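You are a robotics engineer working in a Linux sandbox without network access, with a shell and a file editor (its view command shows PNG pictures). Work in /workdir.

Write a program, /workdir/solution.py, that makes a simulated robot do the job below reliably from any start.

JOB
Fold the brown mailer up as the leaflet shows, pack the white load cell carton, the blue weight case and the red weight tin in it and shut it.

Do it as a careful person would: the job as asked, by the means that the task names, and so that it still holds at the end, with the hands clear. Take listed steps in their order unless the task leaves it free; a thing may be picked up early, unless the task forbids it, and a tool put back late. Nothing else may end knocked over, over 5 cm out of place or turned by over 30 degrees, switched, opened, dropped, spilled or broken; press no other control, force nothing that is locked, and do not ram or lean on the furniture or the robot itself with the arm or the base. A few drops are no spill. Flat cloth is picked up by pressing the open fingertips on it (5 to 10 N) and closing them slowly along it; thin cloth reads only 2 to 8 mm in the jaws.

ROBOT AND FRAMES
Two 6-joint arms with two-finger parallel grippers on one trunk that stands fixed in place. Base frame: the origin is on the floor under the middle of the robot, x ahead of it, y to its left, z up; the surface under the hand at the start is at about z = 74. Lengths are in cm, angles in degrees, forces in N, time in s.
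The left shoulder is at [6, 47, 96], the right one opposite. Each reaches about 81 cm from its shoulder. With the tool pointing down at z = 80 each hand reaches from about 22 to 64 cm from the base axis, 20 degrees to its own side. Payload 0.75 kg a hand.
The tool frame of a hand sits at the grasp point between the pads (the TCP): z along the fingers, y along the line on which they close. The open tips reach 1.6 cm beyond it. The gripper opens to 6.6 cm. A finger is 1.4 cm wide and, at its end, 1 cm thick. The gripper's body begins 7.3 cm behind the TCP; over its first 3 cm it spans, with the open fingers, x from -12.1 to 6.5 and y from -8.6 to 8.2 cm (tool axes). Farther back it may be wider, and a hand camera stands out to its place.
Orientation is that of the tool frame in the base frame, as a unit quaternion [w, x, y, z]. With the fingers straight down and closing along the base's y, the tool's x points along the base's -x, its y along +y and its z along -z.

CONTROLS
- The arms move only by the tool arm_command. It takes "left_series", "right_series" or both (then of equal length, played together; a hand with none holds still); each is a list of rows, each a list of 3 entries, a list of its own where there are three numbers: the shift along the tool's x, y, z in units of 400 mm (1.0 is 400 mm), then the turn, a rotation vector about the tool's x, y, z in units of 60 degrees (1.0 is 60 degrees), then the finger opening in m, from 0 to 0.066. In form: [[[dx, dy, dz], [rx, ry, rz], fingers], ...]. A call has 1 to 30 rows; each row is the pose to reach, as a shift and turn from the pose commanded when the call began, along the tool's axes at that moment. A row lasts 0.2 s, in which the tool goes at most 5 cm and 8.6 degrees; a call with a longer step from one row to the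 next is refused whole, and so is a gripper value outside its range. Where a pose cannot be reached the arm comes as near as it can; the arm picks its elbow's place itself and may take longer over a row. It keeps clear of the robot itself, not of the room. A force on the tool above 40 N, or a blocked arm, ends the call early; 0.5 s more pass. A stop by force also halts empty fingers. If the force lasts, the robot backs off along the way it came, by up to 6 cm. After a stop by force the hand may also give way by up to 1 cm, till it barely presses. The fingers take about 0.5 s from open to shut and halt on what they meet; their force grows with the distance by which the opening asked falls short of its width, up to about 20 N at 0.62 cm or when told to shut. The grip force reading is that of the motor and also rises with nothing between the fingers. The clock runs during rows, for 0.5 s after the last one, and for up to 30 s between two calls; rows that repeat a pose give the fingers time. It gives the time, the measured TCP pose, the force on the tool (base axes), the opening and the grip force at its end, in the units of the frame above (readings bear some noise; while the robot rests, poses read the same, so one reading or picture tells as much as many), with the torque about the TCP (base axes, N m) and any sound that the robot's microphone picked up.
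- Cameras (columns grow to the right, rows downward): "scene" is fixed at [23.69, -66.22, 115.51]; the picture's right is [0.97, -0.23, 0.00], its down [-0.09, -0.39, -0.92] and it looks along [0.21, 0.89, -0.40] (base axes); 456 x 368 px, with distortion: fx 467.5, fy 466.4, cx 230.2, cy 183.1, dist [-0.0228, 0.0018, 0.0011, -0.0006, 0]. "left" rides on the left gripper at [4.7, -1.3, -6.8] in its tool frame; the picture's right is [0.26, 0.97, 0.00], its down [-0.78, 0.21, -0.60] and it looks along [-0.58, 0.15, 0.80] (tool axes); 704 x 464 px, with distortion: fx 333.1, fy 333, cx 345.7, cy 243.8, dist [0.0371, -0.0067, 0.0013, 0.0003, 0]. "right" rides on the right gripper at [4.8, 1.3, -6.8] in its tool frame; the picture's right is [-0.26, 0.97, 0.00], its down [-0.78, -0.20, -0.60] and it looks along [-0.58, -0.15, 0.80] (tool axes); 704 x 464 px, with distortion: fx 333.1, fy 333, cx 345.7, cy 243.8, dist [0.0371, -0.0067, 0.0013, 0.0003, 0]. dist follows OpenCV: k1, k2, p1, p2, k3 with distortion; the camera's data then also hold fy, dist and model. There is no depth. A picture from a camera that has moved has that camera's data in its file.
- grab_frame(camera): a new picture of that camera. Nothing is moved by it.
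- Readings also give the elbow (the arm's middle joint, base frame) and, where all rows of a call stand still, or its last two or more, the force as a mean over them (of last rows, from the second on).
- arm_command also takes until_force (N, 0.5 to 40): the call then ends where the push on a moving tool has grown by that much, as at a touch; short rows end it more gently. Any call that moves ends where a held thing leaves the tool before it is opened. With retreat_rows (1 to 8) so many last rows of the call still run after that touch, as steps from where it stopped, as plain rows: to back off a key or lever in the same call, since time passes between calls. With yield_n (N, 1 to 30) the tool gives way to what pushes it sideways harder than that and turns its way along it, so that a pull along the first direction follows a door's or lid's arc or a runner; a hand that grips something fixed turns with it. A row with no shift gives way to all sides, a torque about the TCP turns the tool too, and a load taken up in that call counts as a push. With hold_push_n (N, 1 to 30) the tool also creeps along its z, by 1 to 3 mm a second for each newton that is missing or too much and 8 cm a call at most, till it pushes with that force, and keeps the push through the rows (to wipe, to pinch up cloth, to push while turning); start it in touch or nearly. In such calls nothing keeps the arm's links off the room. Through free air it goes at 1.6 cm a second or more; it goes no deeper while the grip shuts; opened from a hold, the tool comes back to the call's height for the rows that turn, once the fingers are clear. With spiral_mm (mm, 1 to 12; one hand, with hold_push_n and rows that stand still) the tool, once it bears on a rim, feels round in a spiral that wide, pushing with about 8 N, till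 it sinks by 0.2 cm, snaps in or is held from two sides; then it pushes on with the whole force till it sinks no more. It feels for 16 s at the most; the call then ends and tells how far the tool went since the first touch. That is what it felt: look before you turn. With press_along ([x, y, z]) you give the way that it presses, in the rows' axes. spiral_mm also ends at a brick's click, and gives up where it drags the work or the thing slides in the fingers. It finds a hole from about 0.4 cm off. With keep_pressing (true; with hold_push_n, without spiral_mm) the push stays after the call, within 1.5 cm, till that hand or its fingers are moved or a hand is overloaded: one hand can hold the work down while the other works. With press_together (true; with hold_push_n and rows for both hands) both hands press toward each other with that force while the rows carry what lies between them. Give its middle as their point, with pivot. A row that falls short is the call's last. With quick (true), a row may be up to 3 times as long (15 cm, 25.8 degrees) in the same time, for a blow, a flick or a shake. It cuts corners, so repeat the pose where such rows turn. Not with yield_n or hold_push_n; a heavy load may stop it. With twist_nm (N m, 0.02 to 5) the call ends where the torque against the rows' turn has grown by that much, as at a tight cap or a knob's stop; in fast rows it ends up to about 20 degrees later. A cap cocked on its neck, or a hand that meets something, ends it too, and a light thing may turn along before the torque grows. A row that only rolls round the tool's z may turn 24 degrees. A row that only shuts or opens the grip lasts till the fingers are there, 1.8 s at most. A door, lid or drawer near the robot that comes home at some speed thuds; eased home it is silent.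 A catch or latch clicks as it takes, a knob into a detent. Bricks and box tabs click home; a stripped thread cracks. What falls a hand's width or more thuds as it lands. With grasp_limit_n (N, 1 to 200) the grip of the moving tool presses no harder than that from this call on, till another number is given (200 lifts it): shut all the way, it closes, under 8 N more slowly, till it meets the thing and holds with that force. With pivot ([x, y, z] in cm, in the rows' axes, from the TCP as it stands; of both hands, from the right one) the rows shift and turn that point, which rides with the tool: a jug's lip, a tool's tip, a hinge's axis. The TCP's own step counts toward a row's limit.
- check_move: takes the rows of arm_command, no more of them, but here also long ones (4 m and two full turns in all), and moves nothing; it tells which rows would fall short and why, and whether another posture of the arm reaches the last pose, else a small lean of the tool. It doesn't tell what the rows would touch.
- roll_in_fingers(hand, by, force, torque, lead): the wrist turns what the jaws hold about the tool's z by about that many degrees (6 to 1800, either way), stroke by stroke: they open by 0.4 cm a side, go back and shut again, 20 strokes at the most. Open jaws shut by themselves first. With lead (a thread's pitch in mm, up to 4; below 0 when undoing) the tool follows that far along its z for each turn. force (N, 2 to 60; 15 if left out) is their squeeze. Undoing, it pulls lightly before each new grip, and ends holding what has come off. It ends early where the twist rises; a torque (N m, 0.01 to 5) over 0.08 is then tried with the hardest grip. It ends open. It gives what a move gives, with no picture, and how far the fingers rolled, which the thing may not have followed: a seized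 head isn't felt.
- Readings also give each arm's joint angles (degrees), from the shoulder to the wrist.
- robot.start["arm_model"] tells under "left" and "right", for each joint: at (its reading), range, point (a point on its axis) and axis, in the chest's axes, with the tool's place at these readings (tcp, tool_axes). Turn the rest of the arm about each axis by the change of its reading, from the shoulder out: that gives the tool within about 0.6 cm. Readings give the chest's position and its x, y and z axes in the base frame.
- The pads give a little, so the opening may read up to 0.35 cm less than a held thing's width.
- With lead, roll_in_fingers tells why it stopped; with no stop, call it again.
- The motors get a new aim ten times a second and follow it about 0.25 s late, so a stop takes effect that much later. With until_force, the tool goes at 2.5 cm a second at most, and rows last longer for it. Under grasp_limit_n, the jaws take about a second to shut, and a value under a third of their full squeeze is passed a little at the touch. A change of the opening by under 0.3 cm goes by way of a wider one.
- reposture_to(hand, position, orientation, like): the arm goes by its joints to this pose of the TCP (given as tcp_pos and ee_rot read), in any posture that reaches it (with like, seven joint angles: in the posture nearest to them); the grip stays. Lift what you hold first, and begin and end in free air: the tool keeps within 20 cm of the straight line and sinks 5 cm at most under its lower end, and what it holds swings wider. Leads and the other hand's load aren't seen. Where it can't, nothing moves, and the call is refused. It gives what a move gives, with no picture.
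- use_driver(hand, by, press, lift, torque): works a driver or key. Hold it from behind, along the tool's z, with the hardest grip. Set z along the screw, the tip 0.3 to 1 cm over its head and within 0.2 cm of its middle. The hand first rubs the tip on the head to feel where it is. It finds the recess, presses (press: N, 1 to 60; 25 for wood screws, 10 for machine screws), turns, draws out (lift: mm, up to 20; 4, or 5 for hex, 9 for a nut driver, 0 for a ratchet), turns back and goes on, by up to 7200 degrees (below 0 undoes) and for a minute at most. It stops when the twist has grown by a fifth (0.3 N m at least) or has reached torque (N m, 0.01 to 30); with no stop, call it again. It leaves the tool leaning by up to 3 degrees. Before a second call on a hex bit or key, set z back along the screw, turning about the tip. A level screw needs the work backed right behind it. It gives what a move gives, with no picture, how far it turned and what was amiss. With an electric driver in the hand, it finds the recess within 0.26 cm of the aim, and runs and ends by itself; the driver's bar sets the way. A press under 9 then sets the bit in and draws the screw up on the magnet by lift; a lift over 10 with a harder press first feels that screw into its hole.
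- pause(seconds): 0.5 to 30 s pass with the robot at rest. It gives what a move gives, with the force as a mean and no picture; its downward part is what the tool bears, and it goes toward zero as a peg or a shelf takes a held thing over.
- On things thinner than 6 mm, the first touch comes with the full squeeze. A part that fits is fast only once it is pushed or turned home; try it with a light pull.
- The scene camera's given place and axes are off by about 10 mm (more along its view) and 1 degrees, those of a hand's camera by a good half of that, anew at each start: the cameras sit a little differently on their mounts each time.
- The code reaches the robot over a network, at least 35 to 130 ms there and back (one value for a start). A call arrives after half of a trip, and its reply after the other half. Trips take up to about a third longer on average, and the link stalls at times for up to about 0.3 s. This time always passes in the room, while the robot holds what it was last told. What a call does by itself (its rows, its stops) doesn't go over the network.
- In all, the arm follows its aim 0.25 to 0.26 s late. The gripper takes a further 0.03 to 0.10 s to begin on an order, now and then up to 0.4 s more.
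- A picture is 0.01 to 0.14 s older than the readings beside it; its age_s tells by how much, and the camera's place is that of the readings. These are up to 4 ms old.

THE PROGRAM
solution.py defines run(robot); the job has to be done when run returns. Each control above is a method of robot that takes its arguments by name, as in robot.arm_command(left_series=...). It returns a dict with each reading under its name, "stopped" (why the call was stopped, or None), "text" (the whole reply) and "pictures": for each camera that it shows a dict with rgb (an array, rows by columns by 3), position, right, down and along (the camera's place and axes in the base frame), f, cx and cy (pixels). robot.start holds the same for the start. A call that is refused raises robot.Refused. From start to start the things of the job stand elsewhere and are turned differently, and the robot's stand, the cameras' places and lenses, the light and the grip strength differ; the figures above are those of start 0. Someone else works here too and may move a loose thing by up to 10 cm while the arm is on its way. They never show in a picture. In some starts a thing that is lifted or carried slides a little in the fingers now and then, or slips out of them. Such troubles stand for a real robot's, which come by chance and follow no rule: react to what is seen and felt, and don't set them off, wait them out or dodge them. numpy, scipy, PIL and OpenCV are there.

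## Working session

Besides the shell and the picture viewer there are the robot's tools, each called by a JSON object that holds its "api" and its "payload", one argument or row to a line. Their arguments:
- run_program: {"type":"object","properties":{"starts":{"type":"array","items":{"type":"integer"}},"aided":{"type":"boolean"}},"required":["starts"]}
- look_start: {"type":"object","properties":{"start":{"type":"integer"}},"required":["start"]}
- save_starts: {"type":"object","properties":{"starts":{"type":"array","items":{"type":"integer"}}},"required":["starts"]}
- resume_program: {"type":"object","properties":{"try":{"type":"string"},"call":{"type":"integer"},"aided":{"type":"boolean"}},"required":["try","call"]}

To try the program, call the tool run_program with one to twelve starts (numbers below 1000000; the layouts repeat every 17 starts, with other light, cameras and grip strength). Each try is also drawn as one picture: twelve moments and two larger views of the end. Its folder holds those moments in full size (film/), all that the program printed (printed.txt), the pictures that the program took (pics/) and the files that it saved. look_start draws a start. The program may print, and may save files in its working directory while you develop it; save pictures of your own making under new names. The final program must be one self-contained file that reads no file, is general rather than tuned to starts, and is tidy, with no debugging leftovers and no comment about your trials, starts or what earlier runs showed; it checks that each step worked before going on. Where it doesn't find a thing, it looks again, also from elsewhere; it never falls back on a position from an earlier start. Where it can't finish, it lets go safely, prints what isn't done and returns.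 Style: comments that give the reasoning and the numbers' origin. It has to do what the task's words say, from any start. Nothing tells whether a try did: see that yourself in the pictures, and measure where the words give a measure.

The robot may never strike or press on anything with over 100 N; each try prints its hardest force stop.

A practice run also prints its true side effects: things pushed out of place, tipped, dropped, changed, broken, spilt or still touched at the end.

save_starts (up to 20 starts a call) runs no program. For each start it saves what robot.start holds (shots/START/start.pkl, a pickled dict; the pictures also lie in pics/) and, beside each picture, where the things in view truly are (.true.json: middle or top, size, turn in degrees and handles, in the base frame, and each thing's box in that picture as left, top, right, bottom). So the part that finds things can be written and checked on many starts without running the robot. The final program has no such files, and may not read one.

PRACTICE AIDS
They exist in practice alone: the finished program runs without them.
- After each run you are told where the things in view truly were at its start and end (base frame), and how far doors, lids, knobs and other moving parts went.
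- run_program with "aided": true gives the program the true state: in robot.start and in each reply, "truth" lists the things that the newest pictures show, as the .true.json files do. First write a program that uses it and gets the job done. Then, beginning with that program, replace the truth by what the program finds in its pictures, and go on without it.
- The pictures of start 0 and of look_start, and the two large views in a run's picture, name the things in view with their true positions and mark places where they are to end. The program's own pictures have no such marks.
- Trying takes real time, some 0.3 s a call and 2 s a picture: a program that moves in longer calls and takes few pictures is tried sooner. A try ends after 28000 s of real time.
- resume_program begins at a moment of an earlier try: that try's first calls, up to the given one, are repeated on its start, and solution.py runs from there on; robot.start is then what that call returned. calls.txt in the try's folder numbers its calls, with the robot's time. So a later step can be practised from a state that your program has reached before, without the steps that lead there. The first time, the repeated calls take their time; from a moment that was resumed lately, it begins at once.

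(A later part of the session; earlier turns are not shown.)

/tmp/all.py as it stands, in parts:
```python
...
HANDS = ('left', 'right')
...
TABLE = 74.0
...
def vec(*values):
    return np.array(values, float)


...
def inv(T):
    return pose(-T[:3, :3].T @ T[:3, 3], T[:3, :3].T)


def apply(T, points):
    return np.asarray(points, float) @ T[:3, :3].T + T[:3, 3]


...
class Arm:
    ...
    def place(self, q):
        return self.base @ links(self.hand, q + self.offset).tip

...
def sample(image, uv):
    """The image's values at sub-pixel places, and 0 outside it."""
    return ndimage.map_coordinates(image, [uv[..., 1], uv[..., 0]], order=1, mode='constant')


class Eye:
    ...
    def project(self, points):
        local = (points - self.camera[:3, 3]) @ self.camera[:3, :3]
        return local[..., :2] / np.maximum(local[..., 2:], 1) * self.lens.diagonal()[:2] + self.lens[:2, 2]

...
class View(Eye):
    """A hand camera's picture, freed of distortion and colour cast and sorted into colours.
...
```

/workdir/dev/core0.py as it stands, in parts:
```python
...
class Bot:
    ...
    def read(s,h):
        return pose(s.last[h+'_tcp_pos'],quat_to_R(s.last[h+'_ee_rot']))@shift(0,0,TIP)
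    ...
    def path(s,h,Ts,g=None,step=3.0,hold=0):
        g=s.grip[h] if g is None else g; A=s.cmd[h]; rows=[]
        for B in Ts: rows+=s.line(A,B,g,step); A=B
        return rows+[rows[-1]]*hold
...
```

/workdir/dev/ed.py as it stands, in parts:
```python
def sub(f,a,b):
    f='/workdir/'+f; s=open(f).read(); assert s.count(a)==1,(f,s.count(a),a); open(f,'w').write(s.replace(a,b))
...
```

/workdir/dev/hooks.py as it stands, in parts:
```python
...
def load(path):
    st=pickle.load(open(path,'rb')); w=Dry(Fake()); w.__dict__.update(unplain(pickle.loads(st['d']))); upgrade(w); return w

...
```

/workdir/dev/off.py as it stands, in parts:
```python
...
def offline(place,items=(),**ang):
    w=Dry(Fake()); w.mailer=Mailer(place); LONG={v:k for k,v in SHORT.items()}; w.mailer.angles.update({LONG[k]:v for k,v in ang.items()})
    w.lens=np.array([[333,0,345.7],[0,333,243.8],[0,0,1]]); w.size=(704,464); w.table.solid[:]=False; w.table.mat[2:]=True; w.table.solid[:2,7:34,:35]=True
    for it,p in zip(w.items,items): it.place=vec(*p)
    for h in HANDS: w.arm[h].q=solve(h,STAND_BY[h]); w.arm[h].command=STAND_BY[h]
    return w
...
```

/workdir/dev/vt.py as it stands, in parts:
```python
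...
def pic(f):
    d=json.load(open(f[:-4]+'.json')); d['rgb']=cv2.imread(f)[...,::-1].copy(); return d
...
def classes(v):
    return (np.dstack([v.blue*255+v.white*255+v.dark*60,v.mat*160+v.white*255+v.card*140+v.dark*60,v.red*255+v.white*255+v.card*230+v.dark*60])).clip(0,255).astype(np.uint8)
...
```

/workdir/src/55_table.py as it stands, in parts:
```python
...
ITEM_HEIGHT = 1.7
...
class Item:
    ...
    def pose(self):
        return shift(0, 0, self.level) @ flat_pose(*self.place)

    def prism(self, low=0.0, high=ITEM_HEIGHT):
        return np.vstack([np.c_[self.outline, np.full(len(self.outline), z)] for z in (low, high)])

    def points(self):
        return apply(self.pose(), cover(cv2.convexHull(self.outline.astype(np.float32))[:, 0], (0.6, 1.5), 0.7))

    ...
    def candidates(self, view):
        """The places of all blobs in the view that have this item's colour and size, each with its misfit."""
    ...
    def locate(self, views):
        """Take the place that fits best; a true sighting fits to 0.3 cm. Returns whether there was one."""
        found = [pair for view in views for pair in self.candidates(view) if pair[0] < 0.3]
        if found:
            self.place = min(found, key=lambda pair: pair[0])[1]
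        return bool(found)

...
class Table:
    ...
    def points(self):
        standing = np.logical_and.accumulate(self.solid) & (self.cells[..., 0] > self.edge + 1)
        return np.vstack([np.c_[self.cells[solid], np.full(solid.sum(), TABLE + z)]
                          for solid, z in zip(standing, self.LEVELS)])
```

```bash
cd /workdir; cat src/70_carry.py
```

```text
# ---------------------------------------------------------------------------------------------- carrying

# Where the mailer is worked on: short of the table's far side while it is flat, then clear of the near edge,
# then where both hands reach into it and round its lid, and last where the left hand reaches behind it.
WORK, FOLD, PACK, SHUT = vec(35.8, 7, 0), vec(41.5, 6.5, 0), vec(33.7, -0.5, 0), vec(35.8, 3, 5)
MIDDLE = vec(36, -3)  # both hands reach this spot with ease
LOCKED_WALL = {hand: {f'{hand} {part}': angle for part, angle in (
    ('outer', 90), ('top', 82), ('inner', 97), ('front ear', 90), ('back ear', 90))} for hand in HANDS}
OPEN_BOX = {'front': 85, 'back': 85, 'lid': -48, **LOCKED_WALL['left'], **LOCKED_WALL['right']}


class Carrier(Worker):
    """Picks the items up and puts them down."""

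    def find(self, item):
        """Look where it was last seen, then round about (it may have been moved 10 cm), then all over the table.

        The box's walls hide what lies in it from any camera that is not straight above it.
        """
        def glances():
            box = [(self.mailer.place, 4)] * 2 * int(self.mailer.angles['front'] > 45)
            if item.place is not None:
                yield from box * int(np.linalg.norm(item.place[:2] - self.mailer.place[:2]) < 8)
                yield from [(item.place[:2] + step, 25) for step in ((0, 0), (-6, -9), (6, 9))]
            yield from box + [((x, y), 25) for y in (-12, 12, -34, 36) for x in (38, 52)]

        for spot, tilt in glances():
            if self.spot(item, self.glance(spot, distances=(26, 38), tilt=tilt)):
                return
        item.place = None
        raise Snag(f'the {item.name} is nowhere to be seen')

    def spot(self, item, view):
        """Locate the item in one view, on the table or on the floor of the box."""
        self.table.carve(view)
        item.level = 0.0
        if not item.locate([view]):
            return False
        if (abs(apply(inv(self.mailer.pose), np.r_[item.place[:2], 0])[:2]) < (5.5, 8)).all():
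            item.level = CARD
            item.locate([view])
        self.table.vacate(item.points())
        return True

    def packed(self, item):
        """Whether it lies between the walls, clear of where the tuck flap and the wings will come down."""
        if item.place is None:
            return False
        return (abs(apply(inv(self.mailer.pose), item.points())[:, :2] - (0.35, 0)) < (5.3, 7.5)).all()

    def room(self, hand, items, poses, opening):
        """The hand's clearance as it comes down to each of the poses, these items apart."""
        q = self.arm[hand].joints(np.vstack([shift(0, 0, up) @ poses for up in (0, 3.5, 7)]))
        return self.space(hand, opening, without=items).clearance(q, ['table']).reshape(3, -1).min(0)

    def plan_carry(self, item, targets, costs, grips, least_room):
        """The hand, grip and target (a pose of the item) that leave most room at least cost, or None."""
        plans = []
        for hand in HANDS:
            at_pick = self.room(hand, [item], item.pose() @ [grip.pose for grip in grips], item.opening)
            merit = np.minimum(at_pick, 1.5) - [grip.lean / 50 + grip.width / 4 + grip.skew / 15 for grip in grips]
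            enough = len(plans) + 12
            for k in [k for k in np.argsort(-merit) if at_pick[k] > -0.1][:40]:
                at_put = self.room(hand, [item], targets @ grips[k].pose, grips[k].width + 0.6)
                turning = abs(self.arm[hand].joints(targets @ grips[k].pose)
                              - self.arm[hand].joints(item.pose() @ grips[k].pose))[:, 5]
                total = merit[k] + np.minimum(at_put, 1.5) + np.minimum(at_put, 0) - costs - turning / 400
                total[at_put < least_room] = -np.inf
                if total.max() > -np.inf:
                    plans.append((total.max(), hand, grips[k], targets[total.argmax()]))
                if len(plans) == enough:
                    break
        return max(plans, key=lambda plan: plan[0])[1:] if plans else None

    def packing_room(self, item, poses):
        """The room that a hand will have to take the item from each of the poses, beside the open box, and pack it."""
        mailer, self.mailer = self.mailer, Mailer(PACK)
        self.mailer.angles.update(OPEN_BOX)
        slot = self.mailer.at((*item.slot[:2], CARD), turn(EZ * item.slot[2]))
        grips = np.array([grip.pose for grip in item.grips(18) if grip.width == item.packed_by])
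        rooms = [np.full(len(poses), -9.0)]
        for hand in HANDS:
            at_put = np.max([self.room(hand, self.items, slot @ twist((0, 0, spin, 0, 0, 0)) @ grips,
                                       item.packed_by + 0.6) for spin in (0, 180)], 0)
            usable = grips[at_put > -0.2]
            rooms += [self.room(hand, [item], poses @ grip, item.opening)
                      for grip in usable[::max(1, len(usable) // 9)]]
        self.mailer = mailer
        return np.max(rooms, 0)

    def holds(self, hand, grip):
        slack = 0.4 + grip.skew / 20  # askew, the pads may stay on their edges; they give by up to 0.35
        return grip.width - 0.7 < self.width(hand) < grip.width + slack

    def pick(self, hand, item, grip):
        """Look closely from above, where the arm's errors are the same as at the grip, and take the item."""
        expected, T = item.pose(), item.pose() @ grip.pose
        perches = [shift(0, 0, up) @ T @ shift(back, 0, 0) for up in (8, 11, 14) for back in (3, 1, 0)]
        room = self.space(hand, 6.6).clearance(self.arm[hand].joints(np.array(perches)))
        self.fly(hand, perches[np.minimum(room, 1.5).argmax()], 6.6)
        if not self.spot(item, self.picture(hand)):
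            self.find(item)
        item.place[2] = min((item.place[2] + turn for turn in item.headings) if len(item.headings) == 2 else
                            [heading_of(expected)], key=lambda heading: abs(wrap(heading - heading_of(expected))))
        if gap(expected, item.pose())[0] > 1.2 or gap(expected, item.pose())[1] > 10:
            raise Snag(f'the {item.name} has moved')
        T = item.pose() @ grip.pose
        if gap(self.aim(hand), T)[0] > 16:
            self.fly(hand, shift(0, 0, 8) @ T)
        self.move(hand, shift(0, 0, 7) @ T, shift(0, 0, 2.3) @ T, grip=item.opening, rest=1, free=True)
        if not item.covers_mat(self.picture(hand)):
            raise Snag(f'the {item.name} has moved')
        self.move(hand, T, pace=0.8, rest=1)
        self.jaws(hand, 0)
        if not self.holds(hand, grip):
            self.jaws(hand, item.opening)
            raise Snag(f'the fingers missed the {item.name}')

    def carry(self, item, hand, grip, target):
        self.pick(hand, item, grip)
        T, item.place = target @ grip.pose, None
        try:
            kept = (self.rise(hand, 8 if item.level else 3, 1.2) and self.holds(hand, grip)
                    and self.fly(hand, shift(0, 0, 7.5 if target[2, 3] > TABLE else 3) @ T, 0, item.cargo(grip), 2.5)
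                    and self.holds(hand, grip) and self.move(hand, shift(0, 0, 0.6) @ T, pace=1.2, rest=1, free=True)
                    and self.move(hand, T, pace=0.3, rest=1))
        finally:
            under = self.tip(hand) @ inv(grip.pose)
            item.place, item.level = vec(*under[:2, 3], heading_of(under)), target[2, 3] - TABLE
        self.jaws(hand, max(grip.width, self.width(hand)) + 0.6)
        self.rise(hand, 8 if item.level else 5)
        if not kept:
            print(f'The {item.name} slipped out of the fingers; looking for it.')

    def free_places(self, item, reserved, apart):
        """Poses of the item clear of the reserved points and that far from all else, and the room they have to spare."""
        others = [other.points() for other in self.items if other is not item and other.place is not None]
        taken = cKDTree(np.vstack([self.table.points(), *others])[:, :2])
        barred = cKDTree(reserved[:, :2])
        spots = np.array(list(itertools.product(np.arange(self.table.edge + 4, 60, 1.5), np.arange(-44, 57, 1.5))))
        spots = spots[(np.hypot(spots[:, 0] - 6, abs(spots[:, 1]) - 47) < 57) & (taken.query(spots)[0] > item.width / 2)
                      & (barred.query(spots)[0] > item.width / 2)]
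        poses = np.array([flat_pose(*spot, heading) for spot in spots for heading in range(0, 360, 30)]).reshape(-1, 4, 4)
        rims = (item.prism()[:36] @ poses[:, :3, :3].transpose(0, 2, 1) + poses[:, None, :3, 3])[..., :2]
        room = np.minimum.reduce([taken.query(rims)[0] - apart, barred.query(rims)[0] - 1.5,
                                  rims[..., 0] - self.table.edge - 1]).min(1)
        return poses[room > 0], np.minimum(room[room > 0], 2)

    def plan_parking(self, item, reserved, near, weight, apart, least_ease):
        """A carry to a free place; each cm from near costs weight. Ease is the room for packing it from there."""
        targets, room = self.free_places(item, reserved, apart)
        costs = np.linalg.norm(targets[:, :2, 3] - near, axis=1) * weight - room
        order = np.argsort(costs)
        order = np.r_[order[:100], order[100::max(1, len(order) // 200)]]
        if len(order) and least_ease is not None:
            ease = self.packing_room(item, targets[order])
            costs[order] -= 2 * np.clip(ease, -1, 1.2)
            order = order[ease > least_ease]
        return len(order) and self.plan_carry(item, targets[order], costs[order], item.grips(48, (0, 14, -14, 28, -28)),
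                                              0.4 * (apart - 0.7))

    def park(self, item, reserved):
        """Put the item down clear of the reserved points, where it will be easy to pick up.

        Where the hand that reaches it reaches no roomy place, it hands the item on by way of the middle, once.
        A tight place, at which a finger might brush a neighbour, is the last resort.
        """
        self.stand_by(*HANDS)
        plan = self.plan_parking(item, reserved, item.place[:2], 0.04, 2.0, 0.6)
        if not plan and item not in self.relayed and np.linalg.norm(item.place[:2] - MIDDLE) > 8:
            plan = self.plan_parking(item, self.mailer.points(), MIDDLE, 0.25, 1.5, None)
            self.relayed.append(item)
        plan = plan or self.plan_parking(item, reserved, item.place[:2], 0.04, 0.7, -np.inf)
        if not plan:
            raise Snag(f'there is no way to move the {item.name} aside')
        self.carry(item, *plan)

    def pack(self, item):
        """Put it in its slot, or as near to it as the others allow. Far things are first brought nearer."""
        self.stand_by(*HANDS)
        x, y, heading = item.slot
        others = [other.points() for other in self.items if other is not item and self.packed(other)]
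        taken = cKDTree(np.vstack([(0, 0, 0), *others])[:, :2])
        targets, costs = [], []
        for dx, dy in itertools.product((0, -0.3, 0.3, -0.7, 0.7), (0, -0.3, 0.3, -0.7, 0.7)):
            T = self.mailer.at((x + dx, y + dy, CARD), turn(EZ * heading))
            rim = apply(T, item.prism())
            extent = abs(apply(inv(self.mailer.pose), rim)[:, :2] - (0.2, 0)).max(0)
            room = min(taken.query(rim[:, :2])[0].min(), *(vec(5.05, 7.3) - extent))
            if room > 0.1:
                targets += [T @ pose((0, 0, 0), turn(EZ * spin)) for spin in item.headings]
                costs += [2.5 * math.hypot(dx, dy) - 3 * min(room, 0.35)] * len(item.headings)
        if not targets:
            raise Snag(f'there is no room in the box for the {item.name}')
        # A finger may brush a wall: the box is light and gives way.
        plan = self.plan_carry(item, np.array(targets), np.array(costs), item.grips(24), -0.45)
        if plan:
            self.carry(item, *plan)
        else:
            self.park(item, np.vstack([self.mailer.points(), apply(self.mailer.pose, cover(BEARINGS * 14, [0]))]))
```

```bash
cd /workdir; cat src/55_table.py
```

```text
# ---------------------------------------------------------------------------------------------- the table

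ITEM_HEIGHT = 1.7
BEARINGS = np.array([cos_sin(angle) for angle in range(0, 360, 10)])
FINGER_CORNERS = np.array([(x * wide, y * thick, -back) for back, wide, thick in ((0, 0.7, 0.9), (2, 1.3, 1.0))
                           for x in (-1, 1) for y in (-1, 1)])

Grip = namedtuple('Grip', 'pose width lean skew')  # the hand's pose in the item's frame


def support(R, normal):
    """How far from a plane with this normal the tips' frame lies when the shut fingers, turned by R, touch it."""
    return -(FINGER_CORNERS @ R.T @ normal).min()


class Item:
    """One of the things to pack, and where it was last seen: x, y and the heading of its length."""

    def __init__(self, name, colour, length, width, rounding, slot):
        self.name, self.colour, self.length, self.width, self.slot = name, colour, length, width, slot
        self.outline = np.sign(BEARINGS.round(3)) * (vec(length, width) / 2 - rounding) + BEARINGS * rounding
        self.headings = range(0, 360, 15 if length == width else 180)  # turns that make no difference
        self.packed_by = length if length < 6 else width  # the span that leaves the fingers room in the box
        self.opening = min(6.6, width + 2.8)  # of the jaws as they come down round it
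        self.place, self.level = None, 0.0  # level: how far above the table it stands

    def pose(self):
        return shift(0, 0, self.level) @ flat_pose(*self.place)

    def prism(self, low=0.0, high=ITEM_HEIGHT):
        return np.vstack([np.c_[self.outline, np.full(len(self.outline), z)] for z in (low, high)])

    def points(self):
        return apply(self.pose(), cover(cv2.convexHull(self.outline.astype(np.float32))[:, 0], (0.6, 1.5), 0.7))

    def grips(self, most_lean, skews=(0,)):
        """Ways to hold it through its middle. The hand leans about the closing line, so the pads stay flat.

        A long thing that lies across the line of reach may have to be taken askew.
        """
        spans = [(0, self.width)] + [(90, self.length)] * (self.width < self.length < 6)
        grips = []
        for (across, width), heading, skew, lean in itertools.product(
                spans, self.headings, skews if self.length > 6 else (0,), range(-most_lean, most_lean + 1, 6)):
            R = turn(EZ * (across + heading + skew)) @ tool(0, lean, 180)
            depth = (ITEM_HEIGHT / 2 - support(R, EZ) - 0.2) / -R[2, 2]  # the tips stay 0.2 above the ground
            grips.append(Grip(pose(EZ * ITEM_HEIGHT / 2 + R[:, 2] * depth, R), width, abs(lean), abs(skew)))
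        return grips

    def cargo(self, grip):
        """Balls that cover it, in the frame of the tips that hold it."""
        centres = apply(inv(grip.pose), np.c_[self.outline[::3] * 0.8, np.full(12, ITEM_HEIGHT / 2)])
        return [np.c_[centres, np.full(12, 1.0)]]

    def candidates(self, view):
        """The places of all blobs in the view that have this item's colour and size, each with its misfit."""
        mask = cv2.morphologyEx((getattr(view, self.colour) > 0.5).astype(np.uint8), cv2.MORPH_CLOSE, np.ones((3, 3)))
        prism = self.prism(self.level + 0.1, self.level + ITEM_HEIGHT)
        for contour in cv2.findContours(mask, cv2.RETR_LIST, cv2.CHAIN_APPROX_SIMPLE)[0]:
            hull = cv2.convexHull(contour)
            footprint = view.ground(hull[:, 0], TABLE + self.level + ITEM_HEIGHT * 0.7)[:, :2].astype(np.float32)
            distance = np.linalg.norm(np.r_[footprint.mean(0), TABLE] - view.camera[:3, 3])
            if distance > 55 or not 0.55 < cv2.contourArea(footprint) / (self.length * self.width) < 2:
                continue
            # All three have a white top or label, which tape rolls and spacers lack.
            inside = cv2.fillConvexPoly(np.zeros_like(mask), hull, 1)
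            if view.white[inside > 0].mean() < (0.75 if self.colour == 'white' else 0.12):
                continue
            if self.colour == 'white' and (view.red + view.blue)[cv2.dilate(inside, np.ones((7, 7))) > 0].mean() > 0.08:
                continue
            centre, sides, angle = cv2.minAreaRect(footprint)
            extents = (hull[:, 0] @ BEARINGS.T).max(0) + 0.5

            def misfits(place):
                reach = (view.project(apply(flat_pose(*place), prism)) @ BEARINGS.T).max(0)
                return (reach - extents) * distance / view.lens[0, 0]

            fit = least_squares(misfits, (*centre, angle + 90 * (sides[0] < sides[1])), loss='soft_l1', f_scale=0.2,
                                x_scale=(1, 1, 15))
            yield math.sqrt((fit.fun ** 2).mean()), fit.x

    def locate(self, views):
        """Take the place that fits best; a true sighting fits to 0.3 cm. Returns whether there was one."""
        found = [pair for view in views for pair in self.candidates(view) if pair[0] < 0.3]
        if found:
            self.place = min(found, key=lambda pair: pair[0])[1]
        return bool(found)

    def covers_mat(self, view):
        """Whether it is still in its place, judged from so close that the fingers hide its outline."""
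        return sample(view.mat, view.project(self.points())).mean() < 0.3


class Table:
    """Whatever else stands on the table: a block of cells that count as solid until a camera sees through them."""

    LOW, HIGH, LEVELS = (20, -62), (66, 62), (0.5, 2.0, 3.5, 5.0, 6.5)

    def __init__(self):
        self.cells = np.stack(np.meshgrid(*map(np.arange, self.LOW, self.HIGH), indexing='ij'), -1)
        self.mat = np.zeros(self.cells.shape[:2], bool)
        self.solid = np.ones((len(self.LEVELS), *self.mat.shape), bool)

    def carve(self, view):
        """Free the cells through which the view shows the mat, as far as it is sharp enough for small parts."""
        clear = cv2.erode(cv2.dilate(view.mat, np.ones((3, 3))), np.ones((9, 9)))  # grain goes, small parts grow
        near = np.linalg.norm(self.cells - view.camera[:2, 3], axis=-1) < 42
        self.mat |= view.level(view.mat, self.LOW, self.HIGH, 1) > 0.9
        for solid, z in zip(self.solid, self.LEVELS):
            solid &= ~near | (view.level(clear, self.LOW, self.HIGH, 1, TABLE + z) < 0.9)

    def vacate(self, points):
        """Free the cells under a thing that is kept track of by itself."""
        self.solid[:, cKDTree(points[:, :2]).query(self.cells)[0] < 2.5] = False

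    @property
    def edge(self):
        """The x of the mat's near edge."""
        return self.LOW[0] + np.argmax(self.mat.sum(1) > 25)

    def points(self):
        standing = np.logical_and.accumulate(self.solid) & (self.cells[..., 0] > self.edge + 1)
        return np.vstack([np.c_[self.cells[solid], np.full(solid.sum(), TABLE + z)]
                          for solid, z in zip(standing, self.LEVELS)])
```

```bash
cd /workdir; cat runs/070_start113/calls.txt | cut -c1-140 | sed -n 50,125p; cat dev/off.py; cat dev/vt.py | head -60; cat dev/lg.sh
```

```text
50 116.6 s grab_frame
51 118.5 s arm_command
52 118.6 s grab_frame
53 120.0 s arm_command
54 122.0 s arm_command
55 123.6 s arm_command
56 123.7 s grab_frame
57 128.0 s arm_command
58 137.4 s arm_command
59 137.5 s grab_frame
60 139.4 s arm_command
61 139.5 s grab_frame
62 140.9 s arm_command
63 142.9 s arm_command
64 144.6 s arm_command
65 144.7 s grab_frame
66 149.2 s arm_command
67 158.1 s arm_command
68 158.2 s grab_frame
69 160.0 s arm_command
70 160.1 s grab_frame
71 161.5 s arm_command
72 163.5 s arm_command
73 165.3 s arm_command
74 165.3 s grab_frame
75 169.4 s arm_command
76 178.2 s arm_command
77 178.3 s grab_frame
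78 180.2 s arm_command
79 180.2 s grab_frame
80 181.7 s arm_command
81 183.7 s arm_command
82 185.5 s arm_command
83 185.6 s grab_frame
84 189.7 s arm_command
85 198.6 s arm_command
86 198.7 s grab_frame
87 200.5 s arm_command
88 200.6 s grab_frame
89 202.1 s arm_command
90 204.1 s arm_command
91 205.7 s arm_command
92 205.7 s grab_frame
93 209.9 s arm_command
import glob,pickle,time
exec(''.join(open(f).read() for f in sorted(glob.glob('/workdir/src/[0-9]*.py')))); STATES=[]; exec(open('/workdir/dev/hooks.py').read())
Item.covers_mat=lambda s,v: True
class Fake:
    Refused=ValueError
    def __init__(s): s.start=pickle.load(open('/workdir/shots/4/start.pkl','rb')); s.t=0; s.n=0
    def arm_command(s,**k):
        s.n+=1; s.t+=.5+.2*max(len(v) for v in k.values()); return {**s.start,'text':'','stopped':None,'time_s':s.t}
    def pause(s,seconds): s.t+=seconds; return {**s.start,'time_s':s.t}
    def reposture_to(s,**k): return s.start
class Dry(Job):
    "kinematics only: everything works as planned"
    closed=0.3
    def joints(s,h): return s.arm[h].q
    def tip(s,h): return s.aim(h)
    def width(s,h): return s.arm[h].grip or s.closed
    def holds(s,h,g): return True
    def touch(s,h,T,f): return _touch(s,h,T,f)
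    def pinch_wall(s,*a):
        s.closed=1; T=super().pinch_wall(*a); return T
    def release(s,*h): super().release(*h)
    def look(s,*n):
        s.mailer.angles.update(s.outcomes[0]); s.outcomes=[{}]
        s.best_view([OTHER[s.held.hand]] if s.held else HANDS,np.r_[1,1,3,[12 if k in n else 1 for k in CREASES]],np.r_[.2,.2,.8,np.full(16,4.)])
    def picture(s,h): return None
    def spot(s,i,v): return True
    def find(s,i): pass
    def fly(s,h,T,grip=None,*a,**k):
        g=s.arm[h].grip if grip is None else grip; c=s.space(h,g).clearance(s.arm[h].joints(T))[0]
        if c<1.0: print('     tight fly',h,round(c,1),traceback.extract_stack()[-2].name)
        return super().fly(h,T,grip,*a,**k)
    def play(s,series,free=False):
        for h,rows in series.items():
            m=joint_margin(s.arm[h].joints(np.array([r.pose for r in rows]))).min()
            if m<2: print('     margin',h,round(m,1),[f.name for f in traceback.extract_stack()[-4:-1]])
        return super().play(series,free)
    def roomiest(s,hand,options,stages):
        room=np.min([s.space(hand,g,c).clearance(s.arm[hand].joints(np.array([p(o) for o in options])),('table','things')) for p,g,c in stages],0); print('     room',hand,room.round(1))
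        return super().roomiest(hand,options,stages)
def offline(place,items=(),**ang):
    w=Dry(Fake()); w.mailer=Mailer(place); LONG={v:k for k,v in SHORT.items()}; w.mailer.angles.update({LONG[k]:v for k,v in ang.items()})
    w.lens=np.array([[333,0,345.7],[0,333,243.8],[0,0,1]]); w.size=(704,464); w.table.solid[:]=False; w.table.mat[2:]=True; w.table.solid[:2,7:34,:35]=True
    for it,p in zip(w.items,items): it.place=vec(*p)
    for h in HANDS: w.arm[h].q=solve(h,STAND_BY[h]); w.arm[h].command=STAND_BY[h]
    return w
BOX=dict(front=84,back=84,**{s+k:90 for s in 'LR' for k in('outer','top','inner','fear','bear')})
import json,sys,os
exec(open('/workdir/dev/off.py').read())
def pic(f):
    d=json.load(open(f[:-4]+'.json')); d['rgb']=cv2.imread(f)[...,::-1].copy(); return d
def views_of(run,w,n=None):
    out=[]
    for f in sorted(glob.glob(run+'/pics/*_left.png')+glob.glob(run+'/pics/*_right.png'),key=lambda f:int(os.path.basename(f).split('_')[0])):
        k,h=os.path.basename(f)[:-4].split('_')
        if int(k)==0: continue
        if n and int(k)>n: break
        v=View(pic(f),w.arm[h]); v.name=f; out.append(v)
    return out
def classes(v):
    return (np.dstack([v.blue*255+v.white*255+v.dark*60,v.mat*160+v.white*255+v.card*140+v.dark*60,v.red*255+v.white*255+v.card*230+v.dark*60])).clip(0,255).astype(np.uint8)
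if __name__=='__main__':
  for run in sys.argv[1:]:
    w=load(run+'/ck_survey.pkl'); n=pickle.load(open(run+'/ck_survey.pkl','rb'))['n']; vs=views_of(run,w,n)
    print(run,[w.arm[h].gains.round(2) for h in HANDS],len(vs))
    for it in w.items:
        c=[(round(m,2),os.path.basename(v.name)[:5],p.round(1)) for v in vs for m,p in it.candidates(v)]
        good=[x for x in c if x[0]<0.3]
        print('  ',it.colour,None if it.place is None else it.place.round(1),len(good),'of',len(c),min(c,key=lambda x:x[0]) if c else '', 'spread',np.ptp([x[2][:2] for x in good],axis=0).round(1) if good else '')
#!/bin/bash
# lg.sh run_dir from_stage   (condensed log)
awk -v s="CKPT $2" 'f||s=="CKPT "{print} index($0,s)==1{f=1}' runs/$1/log.txt | grep -v "^   touch" | sed 's/\[0.1 0.1 0.[12]\] //; s/  */ /g; s/While trying to/!/' | cut -c1-${3:-140} | grep -v "^ *File\|^ *~\|^ *\^\|Traceback\|^ lambda\|^ self\|^ raise\|^ getattr\|^$"
```

```bash
cd /workdir; sed -n 1,140p src/50_vision.py
```

```text
# ---------------------------------------------------------------------------------------------- pictures

def ramp(value, low, high):
    return np.clip((value - low) / (high - low), 0, 1)


def sample(image, uv):
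    """The image's values at sub-pixel places, and 0 outside it."""
    return ndimage.map_coordinates(image, [uv[..., 1], uv[..., 0]], order=1, mode='constant')


class Eye:
    """A pinhole camera at a pose in the base frame."""

    def __init__(self, lens, size, camera):
        self.lens, self.size, self.camera = lens, size, camera

    def project(self, points):
        local = (points - self.camera[:3, 3]) @ self.camera[:3, :3]
        return local[..., :2] / np.maximum(local[..., 2:], 1) * self.lens.diagonal()[:2] + self.lens[:2, 2]

    def slope(self, points, normals):
        """How fast each point's image moves along its normal as the point moves (pixels per cm)."""
        uv = self.project(points)
        return np.stack([((self.project(points + d / 100) - uv) * normals).sum(-1) * 100 for d in np.eye(3)], -1)

    def paint(self, corners, splits, scale=1):
        """The silhouette of convex polygons, scale times smaller than the picture."""
        mask = np.zeros((self.size[1] // scale, self.size[0] // scale), np.uint8)
        for polygon in np.split((((self.project(corners) + 0.5) / scale - 0.5) * 16).astype(np.int32), splits):
            cv2.fillConvexPoly(mask, polygon, 1, shift=4)
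        return mask

    def shadow(self, centres, radii):
        """The part of the picture that these balls hide."""
        mask = np.zeros(self.size[::-1], np.uint8)
        depths = (centres - self.camera[:3, 3]) @ self.camera[:3, 2]
        for uv, depth, radius in zip(self.project(centres), depths, radii):
            if depth > radius + 1:
                cv2.circle(mask, uv.astype(int).tolist(), int(self.lens[0, 0] * radius / depth), 1, -1)
        return mask

    def ground(self, uv, z=TABLE):
        """Where the pixels' rays meet the level z; rays above the horizon end far away."""
        rays = np.c_[(uv - self.lens[:2, 2]) / self.lens.diagonal()[:2], np.ones(len(uv))] @ self.camera[:3, :3].T
        return self.camera[:3, 3] + rays * (z - self.camera[2, 3]) / np.minimum(rays[:, 2:], -0.01)


def hues(rgb):
    """Log ratios of the colour channels, which keep their value in shade: red to blue, and green to these two."""
    r, g, b = np.moveaxis(np.log(rgb), -1, 0)
    return r - b, g - (r + b) / 2


def white_balance(rgb):
    """The channels' gains that give the mat, the greenest large thing in view, its true hues of 0 and 0.17."""
    warm, green = (hue[rgb[..., 1] > 50] for hue in hues(cv2.blur(rgb, (7, 7))))
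    dull = abs(warm) < 0.5
    greenest = dull & (green >= np.quantile(green[dull], 0.9))
    mat = (abs(warm - np.median(warm[greenest])) < 0.1) & (green > np.median(green[greenest]) - 0.06)
    warm, green = np.median(warm[mat]), np.median(green[mat])
    return np.exp([green - 0.17 - warm / 2, 0, green - 0.17 + warm / 2]).astype(np.float32)


class View(Eye):
    """A hand camera's picture, freed of distortion and colour cast and sorted into colours.

    The log ratio of red to blue is 0.4 to 0.9 on the card and under 0.2 on the mat, the robot and white things.
    """

    def __init__(self, picture, arm):
        lens = np.array([[picture['f'], 0, picture['cx']], [0, picture['fy'], picture['cy']], [0, 0, 1]])
        rgb = cv2.undistort(picture['rgb'], lens, np.asarray(picture['dist'], float))
        axes = Rotation.from_matrix(np.c_[picture['right'], picture['down'], picture['along']]).as_matrix()
        self.hand, self.grip = arm.hand, arm.grip
        self.q = solve(arm.hand, pose(picture['position'], axes) @ inv(MOUNT[arm.hand]))
        super().__init__(lens, rgb.shape[1::-1], arm.place(self.q) @ arm.mount)
        rgb = cv2.GaussianBlur(rgb.astype(np.float32), (0, 0), 0.8) + 4
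        if arm.gains is None:
            arm.gains = white_balance(rgb)
        rgb = np.minimum(rgb * arm.gains, 259 * arm.gains.min())  # overexposed white has to stay white
        self.light, (warm, green) = rgb[..., 1], hues(rgb)
        red, blue = warm / 2 - green, -warm / 2 - green  # each against green
        self.card = ramp(warm, 0.14, 0.42) * (red > 0.17 * warm - 0.1 * (warm < 0.42)) * (red < 0.72 * warm)
        self.card *= self.light > 12
        self.mat = ((green > 0.094) & (abs(warm) < 0.2) & (red < -0.05)).astype(np.float32)
        self.red = ramp(red, 0.3, 0.6) * (red > 0.72 * warm)
        self.blue = ramp(-warm, 0.35, 0.7) * (blue > 0.15)
        lit_mat = (self.mat > 0) & (self.light > 50)
        mat_light = np.median(self.light[lit_mat]) if lit_mat.mean() > 0.02 else 110
        grey = (1 - self.mat) * (abs(warm) < 0.22) * (abs(green) < 0.2)
        self.white = (grey * ramp(self.light / mat_light, 0.6, 0.8)).astype(np.float32)
        self.dark = np.maximum(grey - self.white, self.light <= 12).astype(np.float32)  # the robot, mostly
        # Evidence for the mailer's silhouette; the robot may hide anything, so it counts neither way.
        self.evidence = self.card - self.mat - self.white
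        self.coarse = cv2.resize(self.evidence, (self.size[0] // 2, self.size[1] // 2), interpolation=cv2.INTER_AREA)

    def level(self, image, low, high, step, z=TABLE):
        """The image as a map of the level z, indexed by x and y from low to high."""
        x, y = np.meshgrid(*[np.arange(a, b, step) for a, b in zip(low, high)], indexing='ij')
        points = np.stack([x, y, np.full(x.shape, z)], -1)
        ahead = unit(points - self.camera[:3, 3]) @ self.camera[:3, 2] > 0.3
        return (sample(image, self.project(points)) * ahead).astype(np.float32)

    def crossings(self, inside, uv, normals, radius, hiding):
        """How far along each normal the inside class ends, and whether it ends there in plain sight."""
        offsets = np.arange(-radius - 3, radius + 4.0)
        places = uv[:, None] + normals[:, None] * offsets[:, None]
        profile, hidden = sample(inside, places), 1 - sample(1 - hiding, places)
        n = len(offsets) - 7
        before, after = profile[:, 3:3 + n], profile[:, 4:4 + n]
        ends = ((before >= 0.5) & (after < 0.5) & (profile[:, :n] + profile[:, 1:n + 1] > 1.1)
                & (profile[:, 6:6 + n] + profile[:, 7:] < 0.7) & (hidden[:, 6:6 + n] + hidden[:, 7:] < 0.8))
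        found = offsets[3:3 + n] + (before - 0.5) / np.maximum(before - after, 1e-6)
        nearest = np.where(ends, abs(found), np.inf).argmin(1)
        rows = np.arange(len(uv))
        return np.where(ends.any(1), found[rows, nearest], 0), ends.any(1)

    def finger_crossings(self, uv, normals, radius):
        """Likewise for the steepest rise from a dark finger to a lighter background."""
        offsets = np.arange(-radius - 3, radius + 3.1, 0.5)
        profile = sample(self.light, uv[:, None] + normals[:, None] * offsets[:, None])
        inner, outer = profile[:, :-12], profile[:, 12:]
        rise = np.log((profile[:, 8:-4] + 1) / (profile[:, 4:-8] + 1)) * ((inner < 70) & (outer > inner + 30))
        found = offsets[6:-6][(rise * (1 - 0.2 * abs(offsets[6:-6]) / radius)).argmax(1)]
        steepness, middles = np.maximum(np.diff(profile), 0) ** 2 + 1e-9, offsets[1:] - 0.25
        for _ in range(2):
            found = np.average(np.broadcast_to(middles, steepness.shape), 1,
                               steepness * (abs(middles - found[:, None]) < 2.6))
        return found, rise.max(1) > 0.22


def settle(jacobian, offsets, prior, pull, scale):
    """One Gauss-Newton step on edge offsets with outliers weighted down: the step, information and weights.

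    Neighbouring edge points share their errors, so each counts as if it were good to 1.5 pixels only.
    """
    weights = np.ones(len(offsets))
```

```bash
cd /workdir; cat > dev/m.py <<'E'
import sys,cv2,numpy as np
ims=[cv2.resize(cv2.imread(f),None,fx=.6,fy=.6,interpolation=cv2.INTER_AREA) for f in sys.argv[2:]]
while len(ims)%3: ims.append(ims[0]*0)
cv2.imwrite(sys.argv[1],np.vstack([np.hstack(ims[i:i+3]) for i in range(0,len(ims),3)]))
E
ls runs/070_start113/pics/*.png | tail -22; P=runs/070_start113/pics; python dev/m.py /tmp/a.png $P/064_left.png $P/066_left.png $P/071_left.png $P/075_left.png $P/077_left.png $P/081_left.png
```

```text
runs/070_start113/pics/040_left.png
runs/070_start113/pics/044_right.png
runs/070_start113/pics/048_right.png
runs/070_start113/pics/050_right.png
runs/070_start113/pics/054_right.png
runs/070_start113/pics/057_right.png
runs/070_start113/pics/059_right.png
runs/070_start113/pics/064_left.png
runs/070_start113/pics/066_left.png
runs/070_start113/pics/071_left.png
runs/070_start113/pics/075_left.png
runs/070_start113/pics/077_left.png
runs/070_start113/pics/081_left.png
runs/070_start113/pics/086_left.png
runs/070_start113/pics/088_left.png
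runs/070_start113/pics/092_left.png
runs/070_start113/pics/096_left.png
runs/070_start113/pics/099_left.png
runs/070_start113/pics/103_left.png
runs/070_start113/pics/107_left.png
runs/070_start113/pics/109_left.png
runs/070_start113/pics/113_left.png
```

View /tmp/a.png

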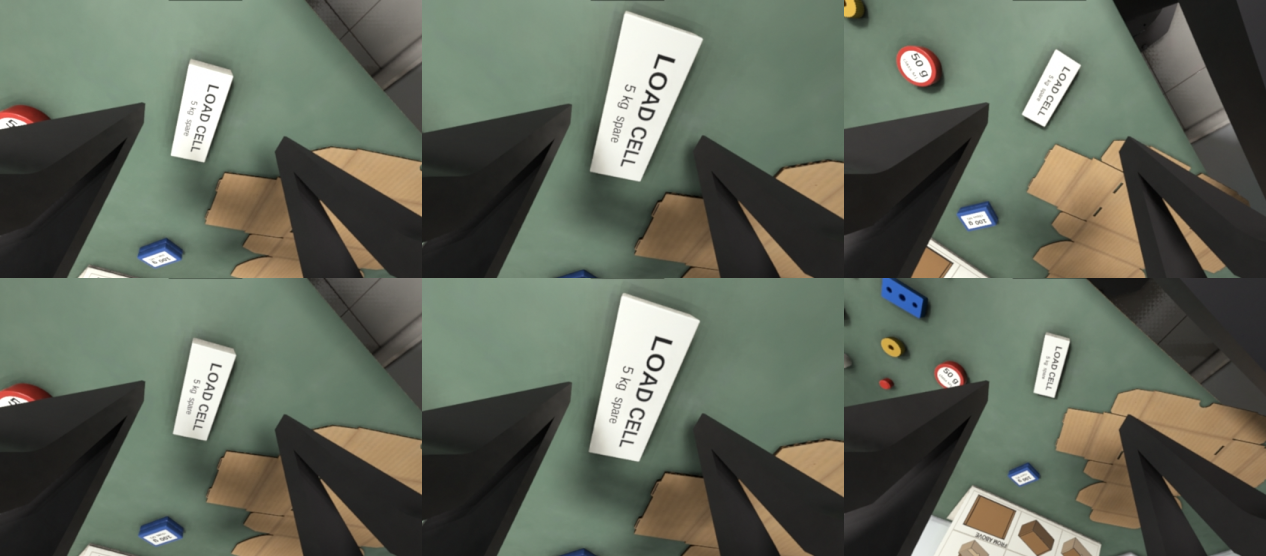

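```bash
cd /workdir; cat > /tmp/t1.py <<'E'
import json,sys,os,glob
exec(open('/workdir/dev/vt.py').read().split("if __name__")[0])
w=offline(vec(36,7,0))
P='/workdir/runs/070_start113/pics/'
View(pic(P+'006_left.png'),w.arm['left'])
print(w.arm['left'].gains)
it=[i for i in w.items if i.colour=='white'][0]
out=[]
for a,b in (('064','066'),('075','077')):
    v=View(pic(P+a+'_left.png'),w.arm['left']); print(it.locate([v]),it.place)
    v2=View(pic(P+b+'_left.png'),w.arm['left'])
    uv=v2.project(it.points()); print('mat share',sample(v2.mat,uv).mean(), [ (round(m,2),p.round(1)) for m,p in it.candidates(v2)])
    im=classes(v2).copy()
    for p in uv: cv2.circle(im,p.astype(int).tolist(),2,(0,0,255),-1)
    out.append(im)
cv2.imwrite('/tmp/a.png',np.hstack(out))
E
python /tmp/t1.py
```

```text
[0.99 1.   0.98]
True [32.57  0.96 20.6 ]
mat share 0.2986111 [(0.17, array([32.4,  1.2, 20.1]))]
True [32.57  0.95 20.45]
mat share 0.2986111 [(0.17, array([32.4,  1.2, 20.1]))]
```

View /tmp/a.png

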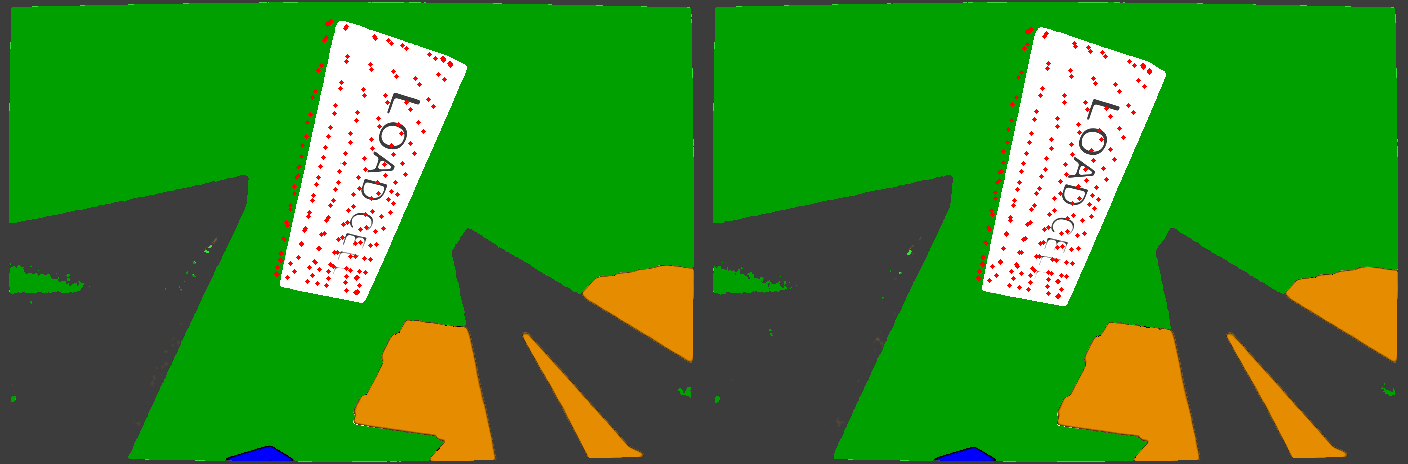

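```bash
cd /workdir; cp -r src /tmp/src_ctx14_a; python - <<'E'
exec(open('/workdir/dev/ed.py').read())
sub('src/55_table.py','''        """Whether it is still in its place, judged from so close that the fingers hide its outline."""
        return sample(view.mat, view.project(self.points())).mean() < 0.3
''','''        """Whether it is still in its place, judged from so close that the fingers may hide its outline.

        Two views disagree by up to 0.3 cm, so only what lies 0.7 cm inside the outline counts.
        """
        core = self.prism(ITEM_HEIGHT) * (1 - 1.4 / self.length, 1 - 1.4 / self.width, 1)
        return sample(view.mat, view.project(apply(self.pose(), core))).mean() < 0.35
''')
E
cat dev/ed.py; grep -n "covers_mat" -A7 src/55_table.py
cat > /tmp/t2.py <<'E'
import json,sys,os,glob
exec(open('/workdir/dev/vt.py').read().split("if __name__")[0])
for run in sorted(glob.glob('/workdir/runs/070_start*')):
    w=offline(vec(36,7,0))
    fs=sorted(glob.glob(run+'/pics/*_left.png')+glob.glob(run+'/pics/*_right.png'),key=lambda f:int(os.path.basename(f).split('_')[0]))[2:]
    for h in HANDS: View(pic([f for f in fs if f.endswith(h+'.png')][0]),w.arm[h])
    res=[]
    for a,b in zip(fs,fs[1:]):
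        ha,hb=[os.path.basename(f)[:-4].split('_')[1] for f in (a,b)]
        if ha!=hb: continue
        da,db=[json.load(open(f[:-4]+'.json')) for f in (a,b)]
        d=np.array(da['position'])-db['position']
        if not(4<d[2]<13 and np.hypot(*d[:2])<5 and np.dot(da['along'],db['along'])>0.98): continue
        v,v2=View(pic(a),w.arm[ha]),View(pic(b),w.arm[ha])
        tip=(v2.camera@inv(w.arm[ha].mount))[:3,3]
        for it in w.items:
            if it.locate([v]) and np.linalg.norm(it.place[:2]-tip[:2])<3 and tip[2]<TABLE+6:
                core=it.prism(ITEM_HEIGHT)*(1-1.4/it.length,1-1.4/it.width,1)
                res.append(f"{os.path.basename(b)[:4]}{it.colour[0]} {sample(v2.mat,v2.project(it.points())).mean():.2f}>{sample(v2.mat,v2.project(apply(it.pose(),core))).mean():.2f}")
    print(run[-3:],'; '.join(res))
E
python /tmp/t2.py
```

```text
def sub(f,a,b):
    f='/workdir/'+f; s=open(f).read(); assert s.count(a)==1,(f,s.count(a),a); open(f,'w').write(s.replace(a,b))
def between(f,a,b,new):
    f='/workdir/'+f; s=open(f).read(); i=s.index(a); j=s.index(b,i) if b else len(s); open(f,'w').write(s[:i]+new+s[j:])
91:    def covers_mat(self, view):
92-        """Whether it is still in its place, judged from so close that the fingers may hide its outline.
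93-
94-        Two views disagree by up to 0.3 cm, so only what lies 0.7 cm inside the outline counts.
95-        """
96-        core = self.prism(ITEM_HEIGHT) * (1 - 1.4 / self.length, 1 - 1.4 / self.width, 1)
97-        return sample(view.mat, view.project(apply(self.pose(), core))).mean() < 0.35
98-
109 071_w 0.51>0.00; 089_b 0.42>0.00; 106_r 0.31>0.00; 501_w 0.39>0.47; 519_b 0.44>0.00; 537_r 0.24>0.21
110 087_b 0.00>0.00; 459_w 0.33>0.00; 521_r 0.22>0.00
111 068_w 0.09>0.00; 087_b 0.36>0.00; 477_w 0.48>0.00; 494_b 0.33>0.01; 513_r 0.22>0.21
112 088_b 0.49>0.00; 106_r 0.34>0.00; 535_w 0.39>0.47; 553_b 0.39>0.00; 571_r 0.37>0.00; 589_r 0.00>0.00
113 066_w 0.30>0.00; 077_w 0.30>0.00; 088_w 0.30>0.00; 099_w 0.30>0.00; 109_w 0.30>0.00
114 067_w 0.48>0.00; 085_b 0.24>0.00; 103_r 0.24>0.00; 491_w 0.29>0.00; 509_b 0.25>0.00; 529_r 0.29>0.00
115 068_b 0.44>0.00; 086_r 0.30>0.00; 480_w 0.39>0.00; 499_b 0.41>0.00; 518_r 0.35>0.00
116 091_b 0.06>0.00; 108_r 0.00>0.00; 514_w 0.12>0.00; 532_b 0.00>0.00; 551_r 0.00>0.00
117 068_w 0.75>0.75; 079_w 0.41>0.00; 090_w 0.41>0.00; 107_b 0.32>0.05; 503_w 0.26>0.00; 520_b 0.39>0.00; 539_r 0.33>0.00
118 071_w 0.21>0.00; 089_b 0.31>0.00; 106_r 1.00>1.00; 117_r 0.24>0.00; 519_w 0.34>0.00; 538_b 0.27>0.00
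```

```bash
cd /workdir; ls runs/070_start109; ls runs/070_start109/film; for k in 109 110 111 112 114 115 116 117 118; do echo "== $k"; cat runs/070_start$k/printed.txt | cut -c1-170; done; python -c "
import cv2
print(cv2.imread('runs/070_start109/film.png').shape)"
```

```text
calls.txt
film
film.png
pics
printed.txt
solution.py
00_0s.png
01_50s.png
02_106s.png
03_157s.png
04_247s.png
05_344s.png
06_555s.png
07_786s.png
08_968s.png
09_1132s.png
10_1441s.png
11_1675s.png
== 109
The mailer is folded, packed and shut.
== 110
The mailer is folded, packed and shut.
== 111
The mailer is folded, packed and shut.
== 112
The mailer is folded, packed and shut.
== 114
The mailer is folded, packed and shut.
== 115
The mailer is folded, packed and shut.
== 116
The mailer is folded, packed and shut.
== 117
While trying to move the white load cell carton aside: the white load cell carton has moved.
While trying to move the white load cell carton aside: the white load cell carton has moved.
The mailer is folded, packed and shut.
== 118
While trying to move the red weight tin aside: the red weight tin has moved.
The mailer is folded, packed and shut.
(1000, 1280, 3)
```

```bash
cd /workdir; cat > /tmp/t1.py <<'E'
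import json,sys,os,glob
exec(open('/workdir/dev/vt.py').read().split("if __name__")[0])
out=[]
for run,b,c in (('109','501','white'),('112','535','white'),('109','537','red')):
    w=offline(vec(36,7,0))
    fs=sorted(glob.glob('/workdir/runs/070_start'+run+'/pics/*_left.png')+glob.glob('/workdir/runs/070_start'+run+'/pics/*_right.png'),key=lambda f:int(os.path.basename(f).split('_')[0]))[2:]
    for h in HANDS: View(pic([f for f in fs if f.endswith(h+'.png')][0]),w.arm[h])
    i=[k for k,f in enumerate(fs) if os.path.basename(f).startswith(b)][0]; h=fs[i][:-4].split('_')[-1]
    it=[i for i in w.items if i.colour==c][0]
    v=View(pic(fs[i-1]),w.arm[h]); print(it.locate([v]),it.place)
    v2=View(pic(fs[i]),w.arm[h])
    core=it.prism(ITEM_HEIGHT)*(1-1.4/it.length,1-1.4/it.width,1)
    uv=v2.project(apply(it.pose(),core)); print('mat share',sample(v2.mat,uv).mean(), [ (round(m,2),p.round(1)) for m,p in it.candidates(v2)])
    im=classes(v2).copy()
    for p in uv: cv2.circle(im,p.astype(int).tolist(),3,(255,0,255),-1)
    out.append(cv2.resize(np.vstack([im,cv2.imread(fs[i])]),None,fx=.6,fy=.6))
cv2.imwrite('/tmp/a.png',np.hstack(out))
E
python /tmp/t1.py
```

```text
True [ 53.09 -17.52  91.18]
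mat share 0.4722222 [(0.29, array([ 52.9, -17.2,  90. ]))]
True [ 53.58 -20.15 175.32]
mat share 0.4722222 [(0.38, array([ 53.5, -20.4, 174.1]))]
True [ 30.14 -21.72 129.84]
mat share 0.20795177 [(0.24, array([ 29.8, -21.5, 120.2]))]
```

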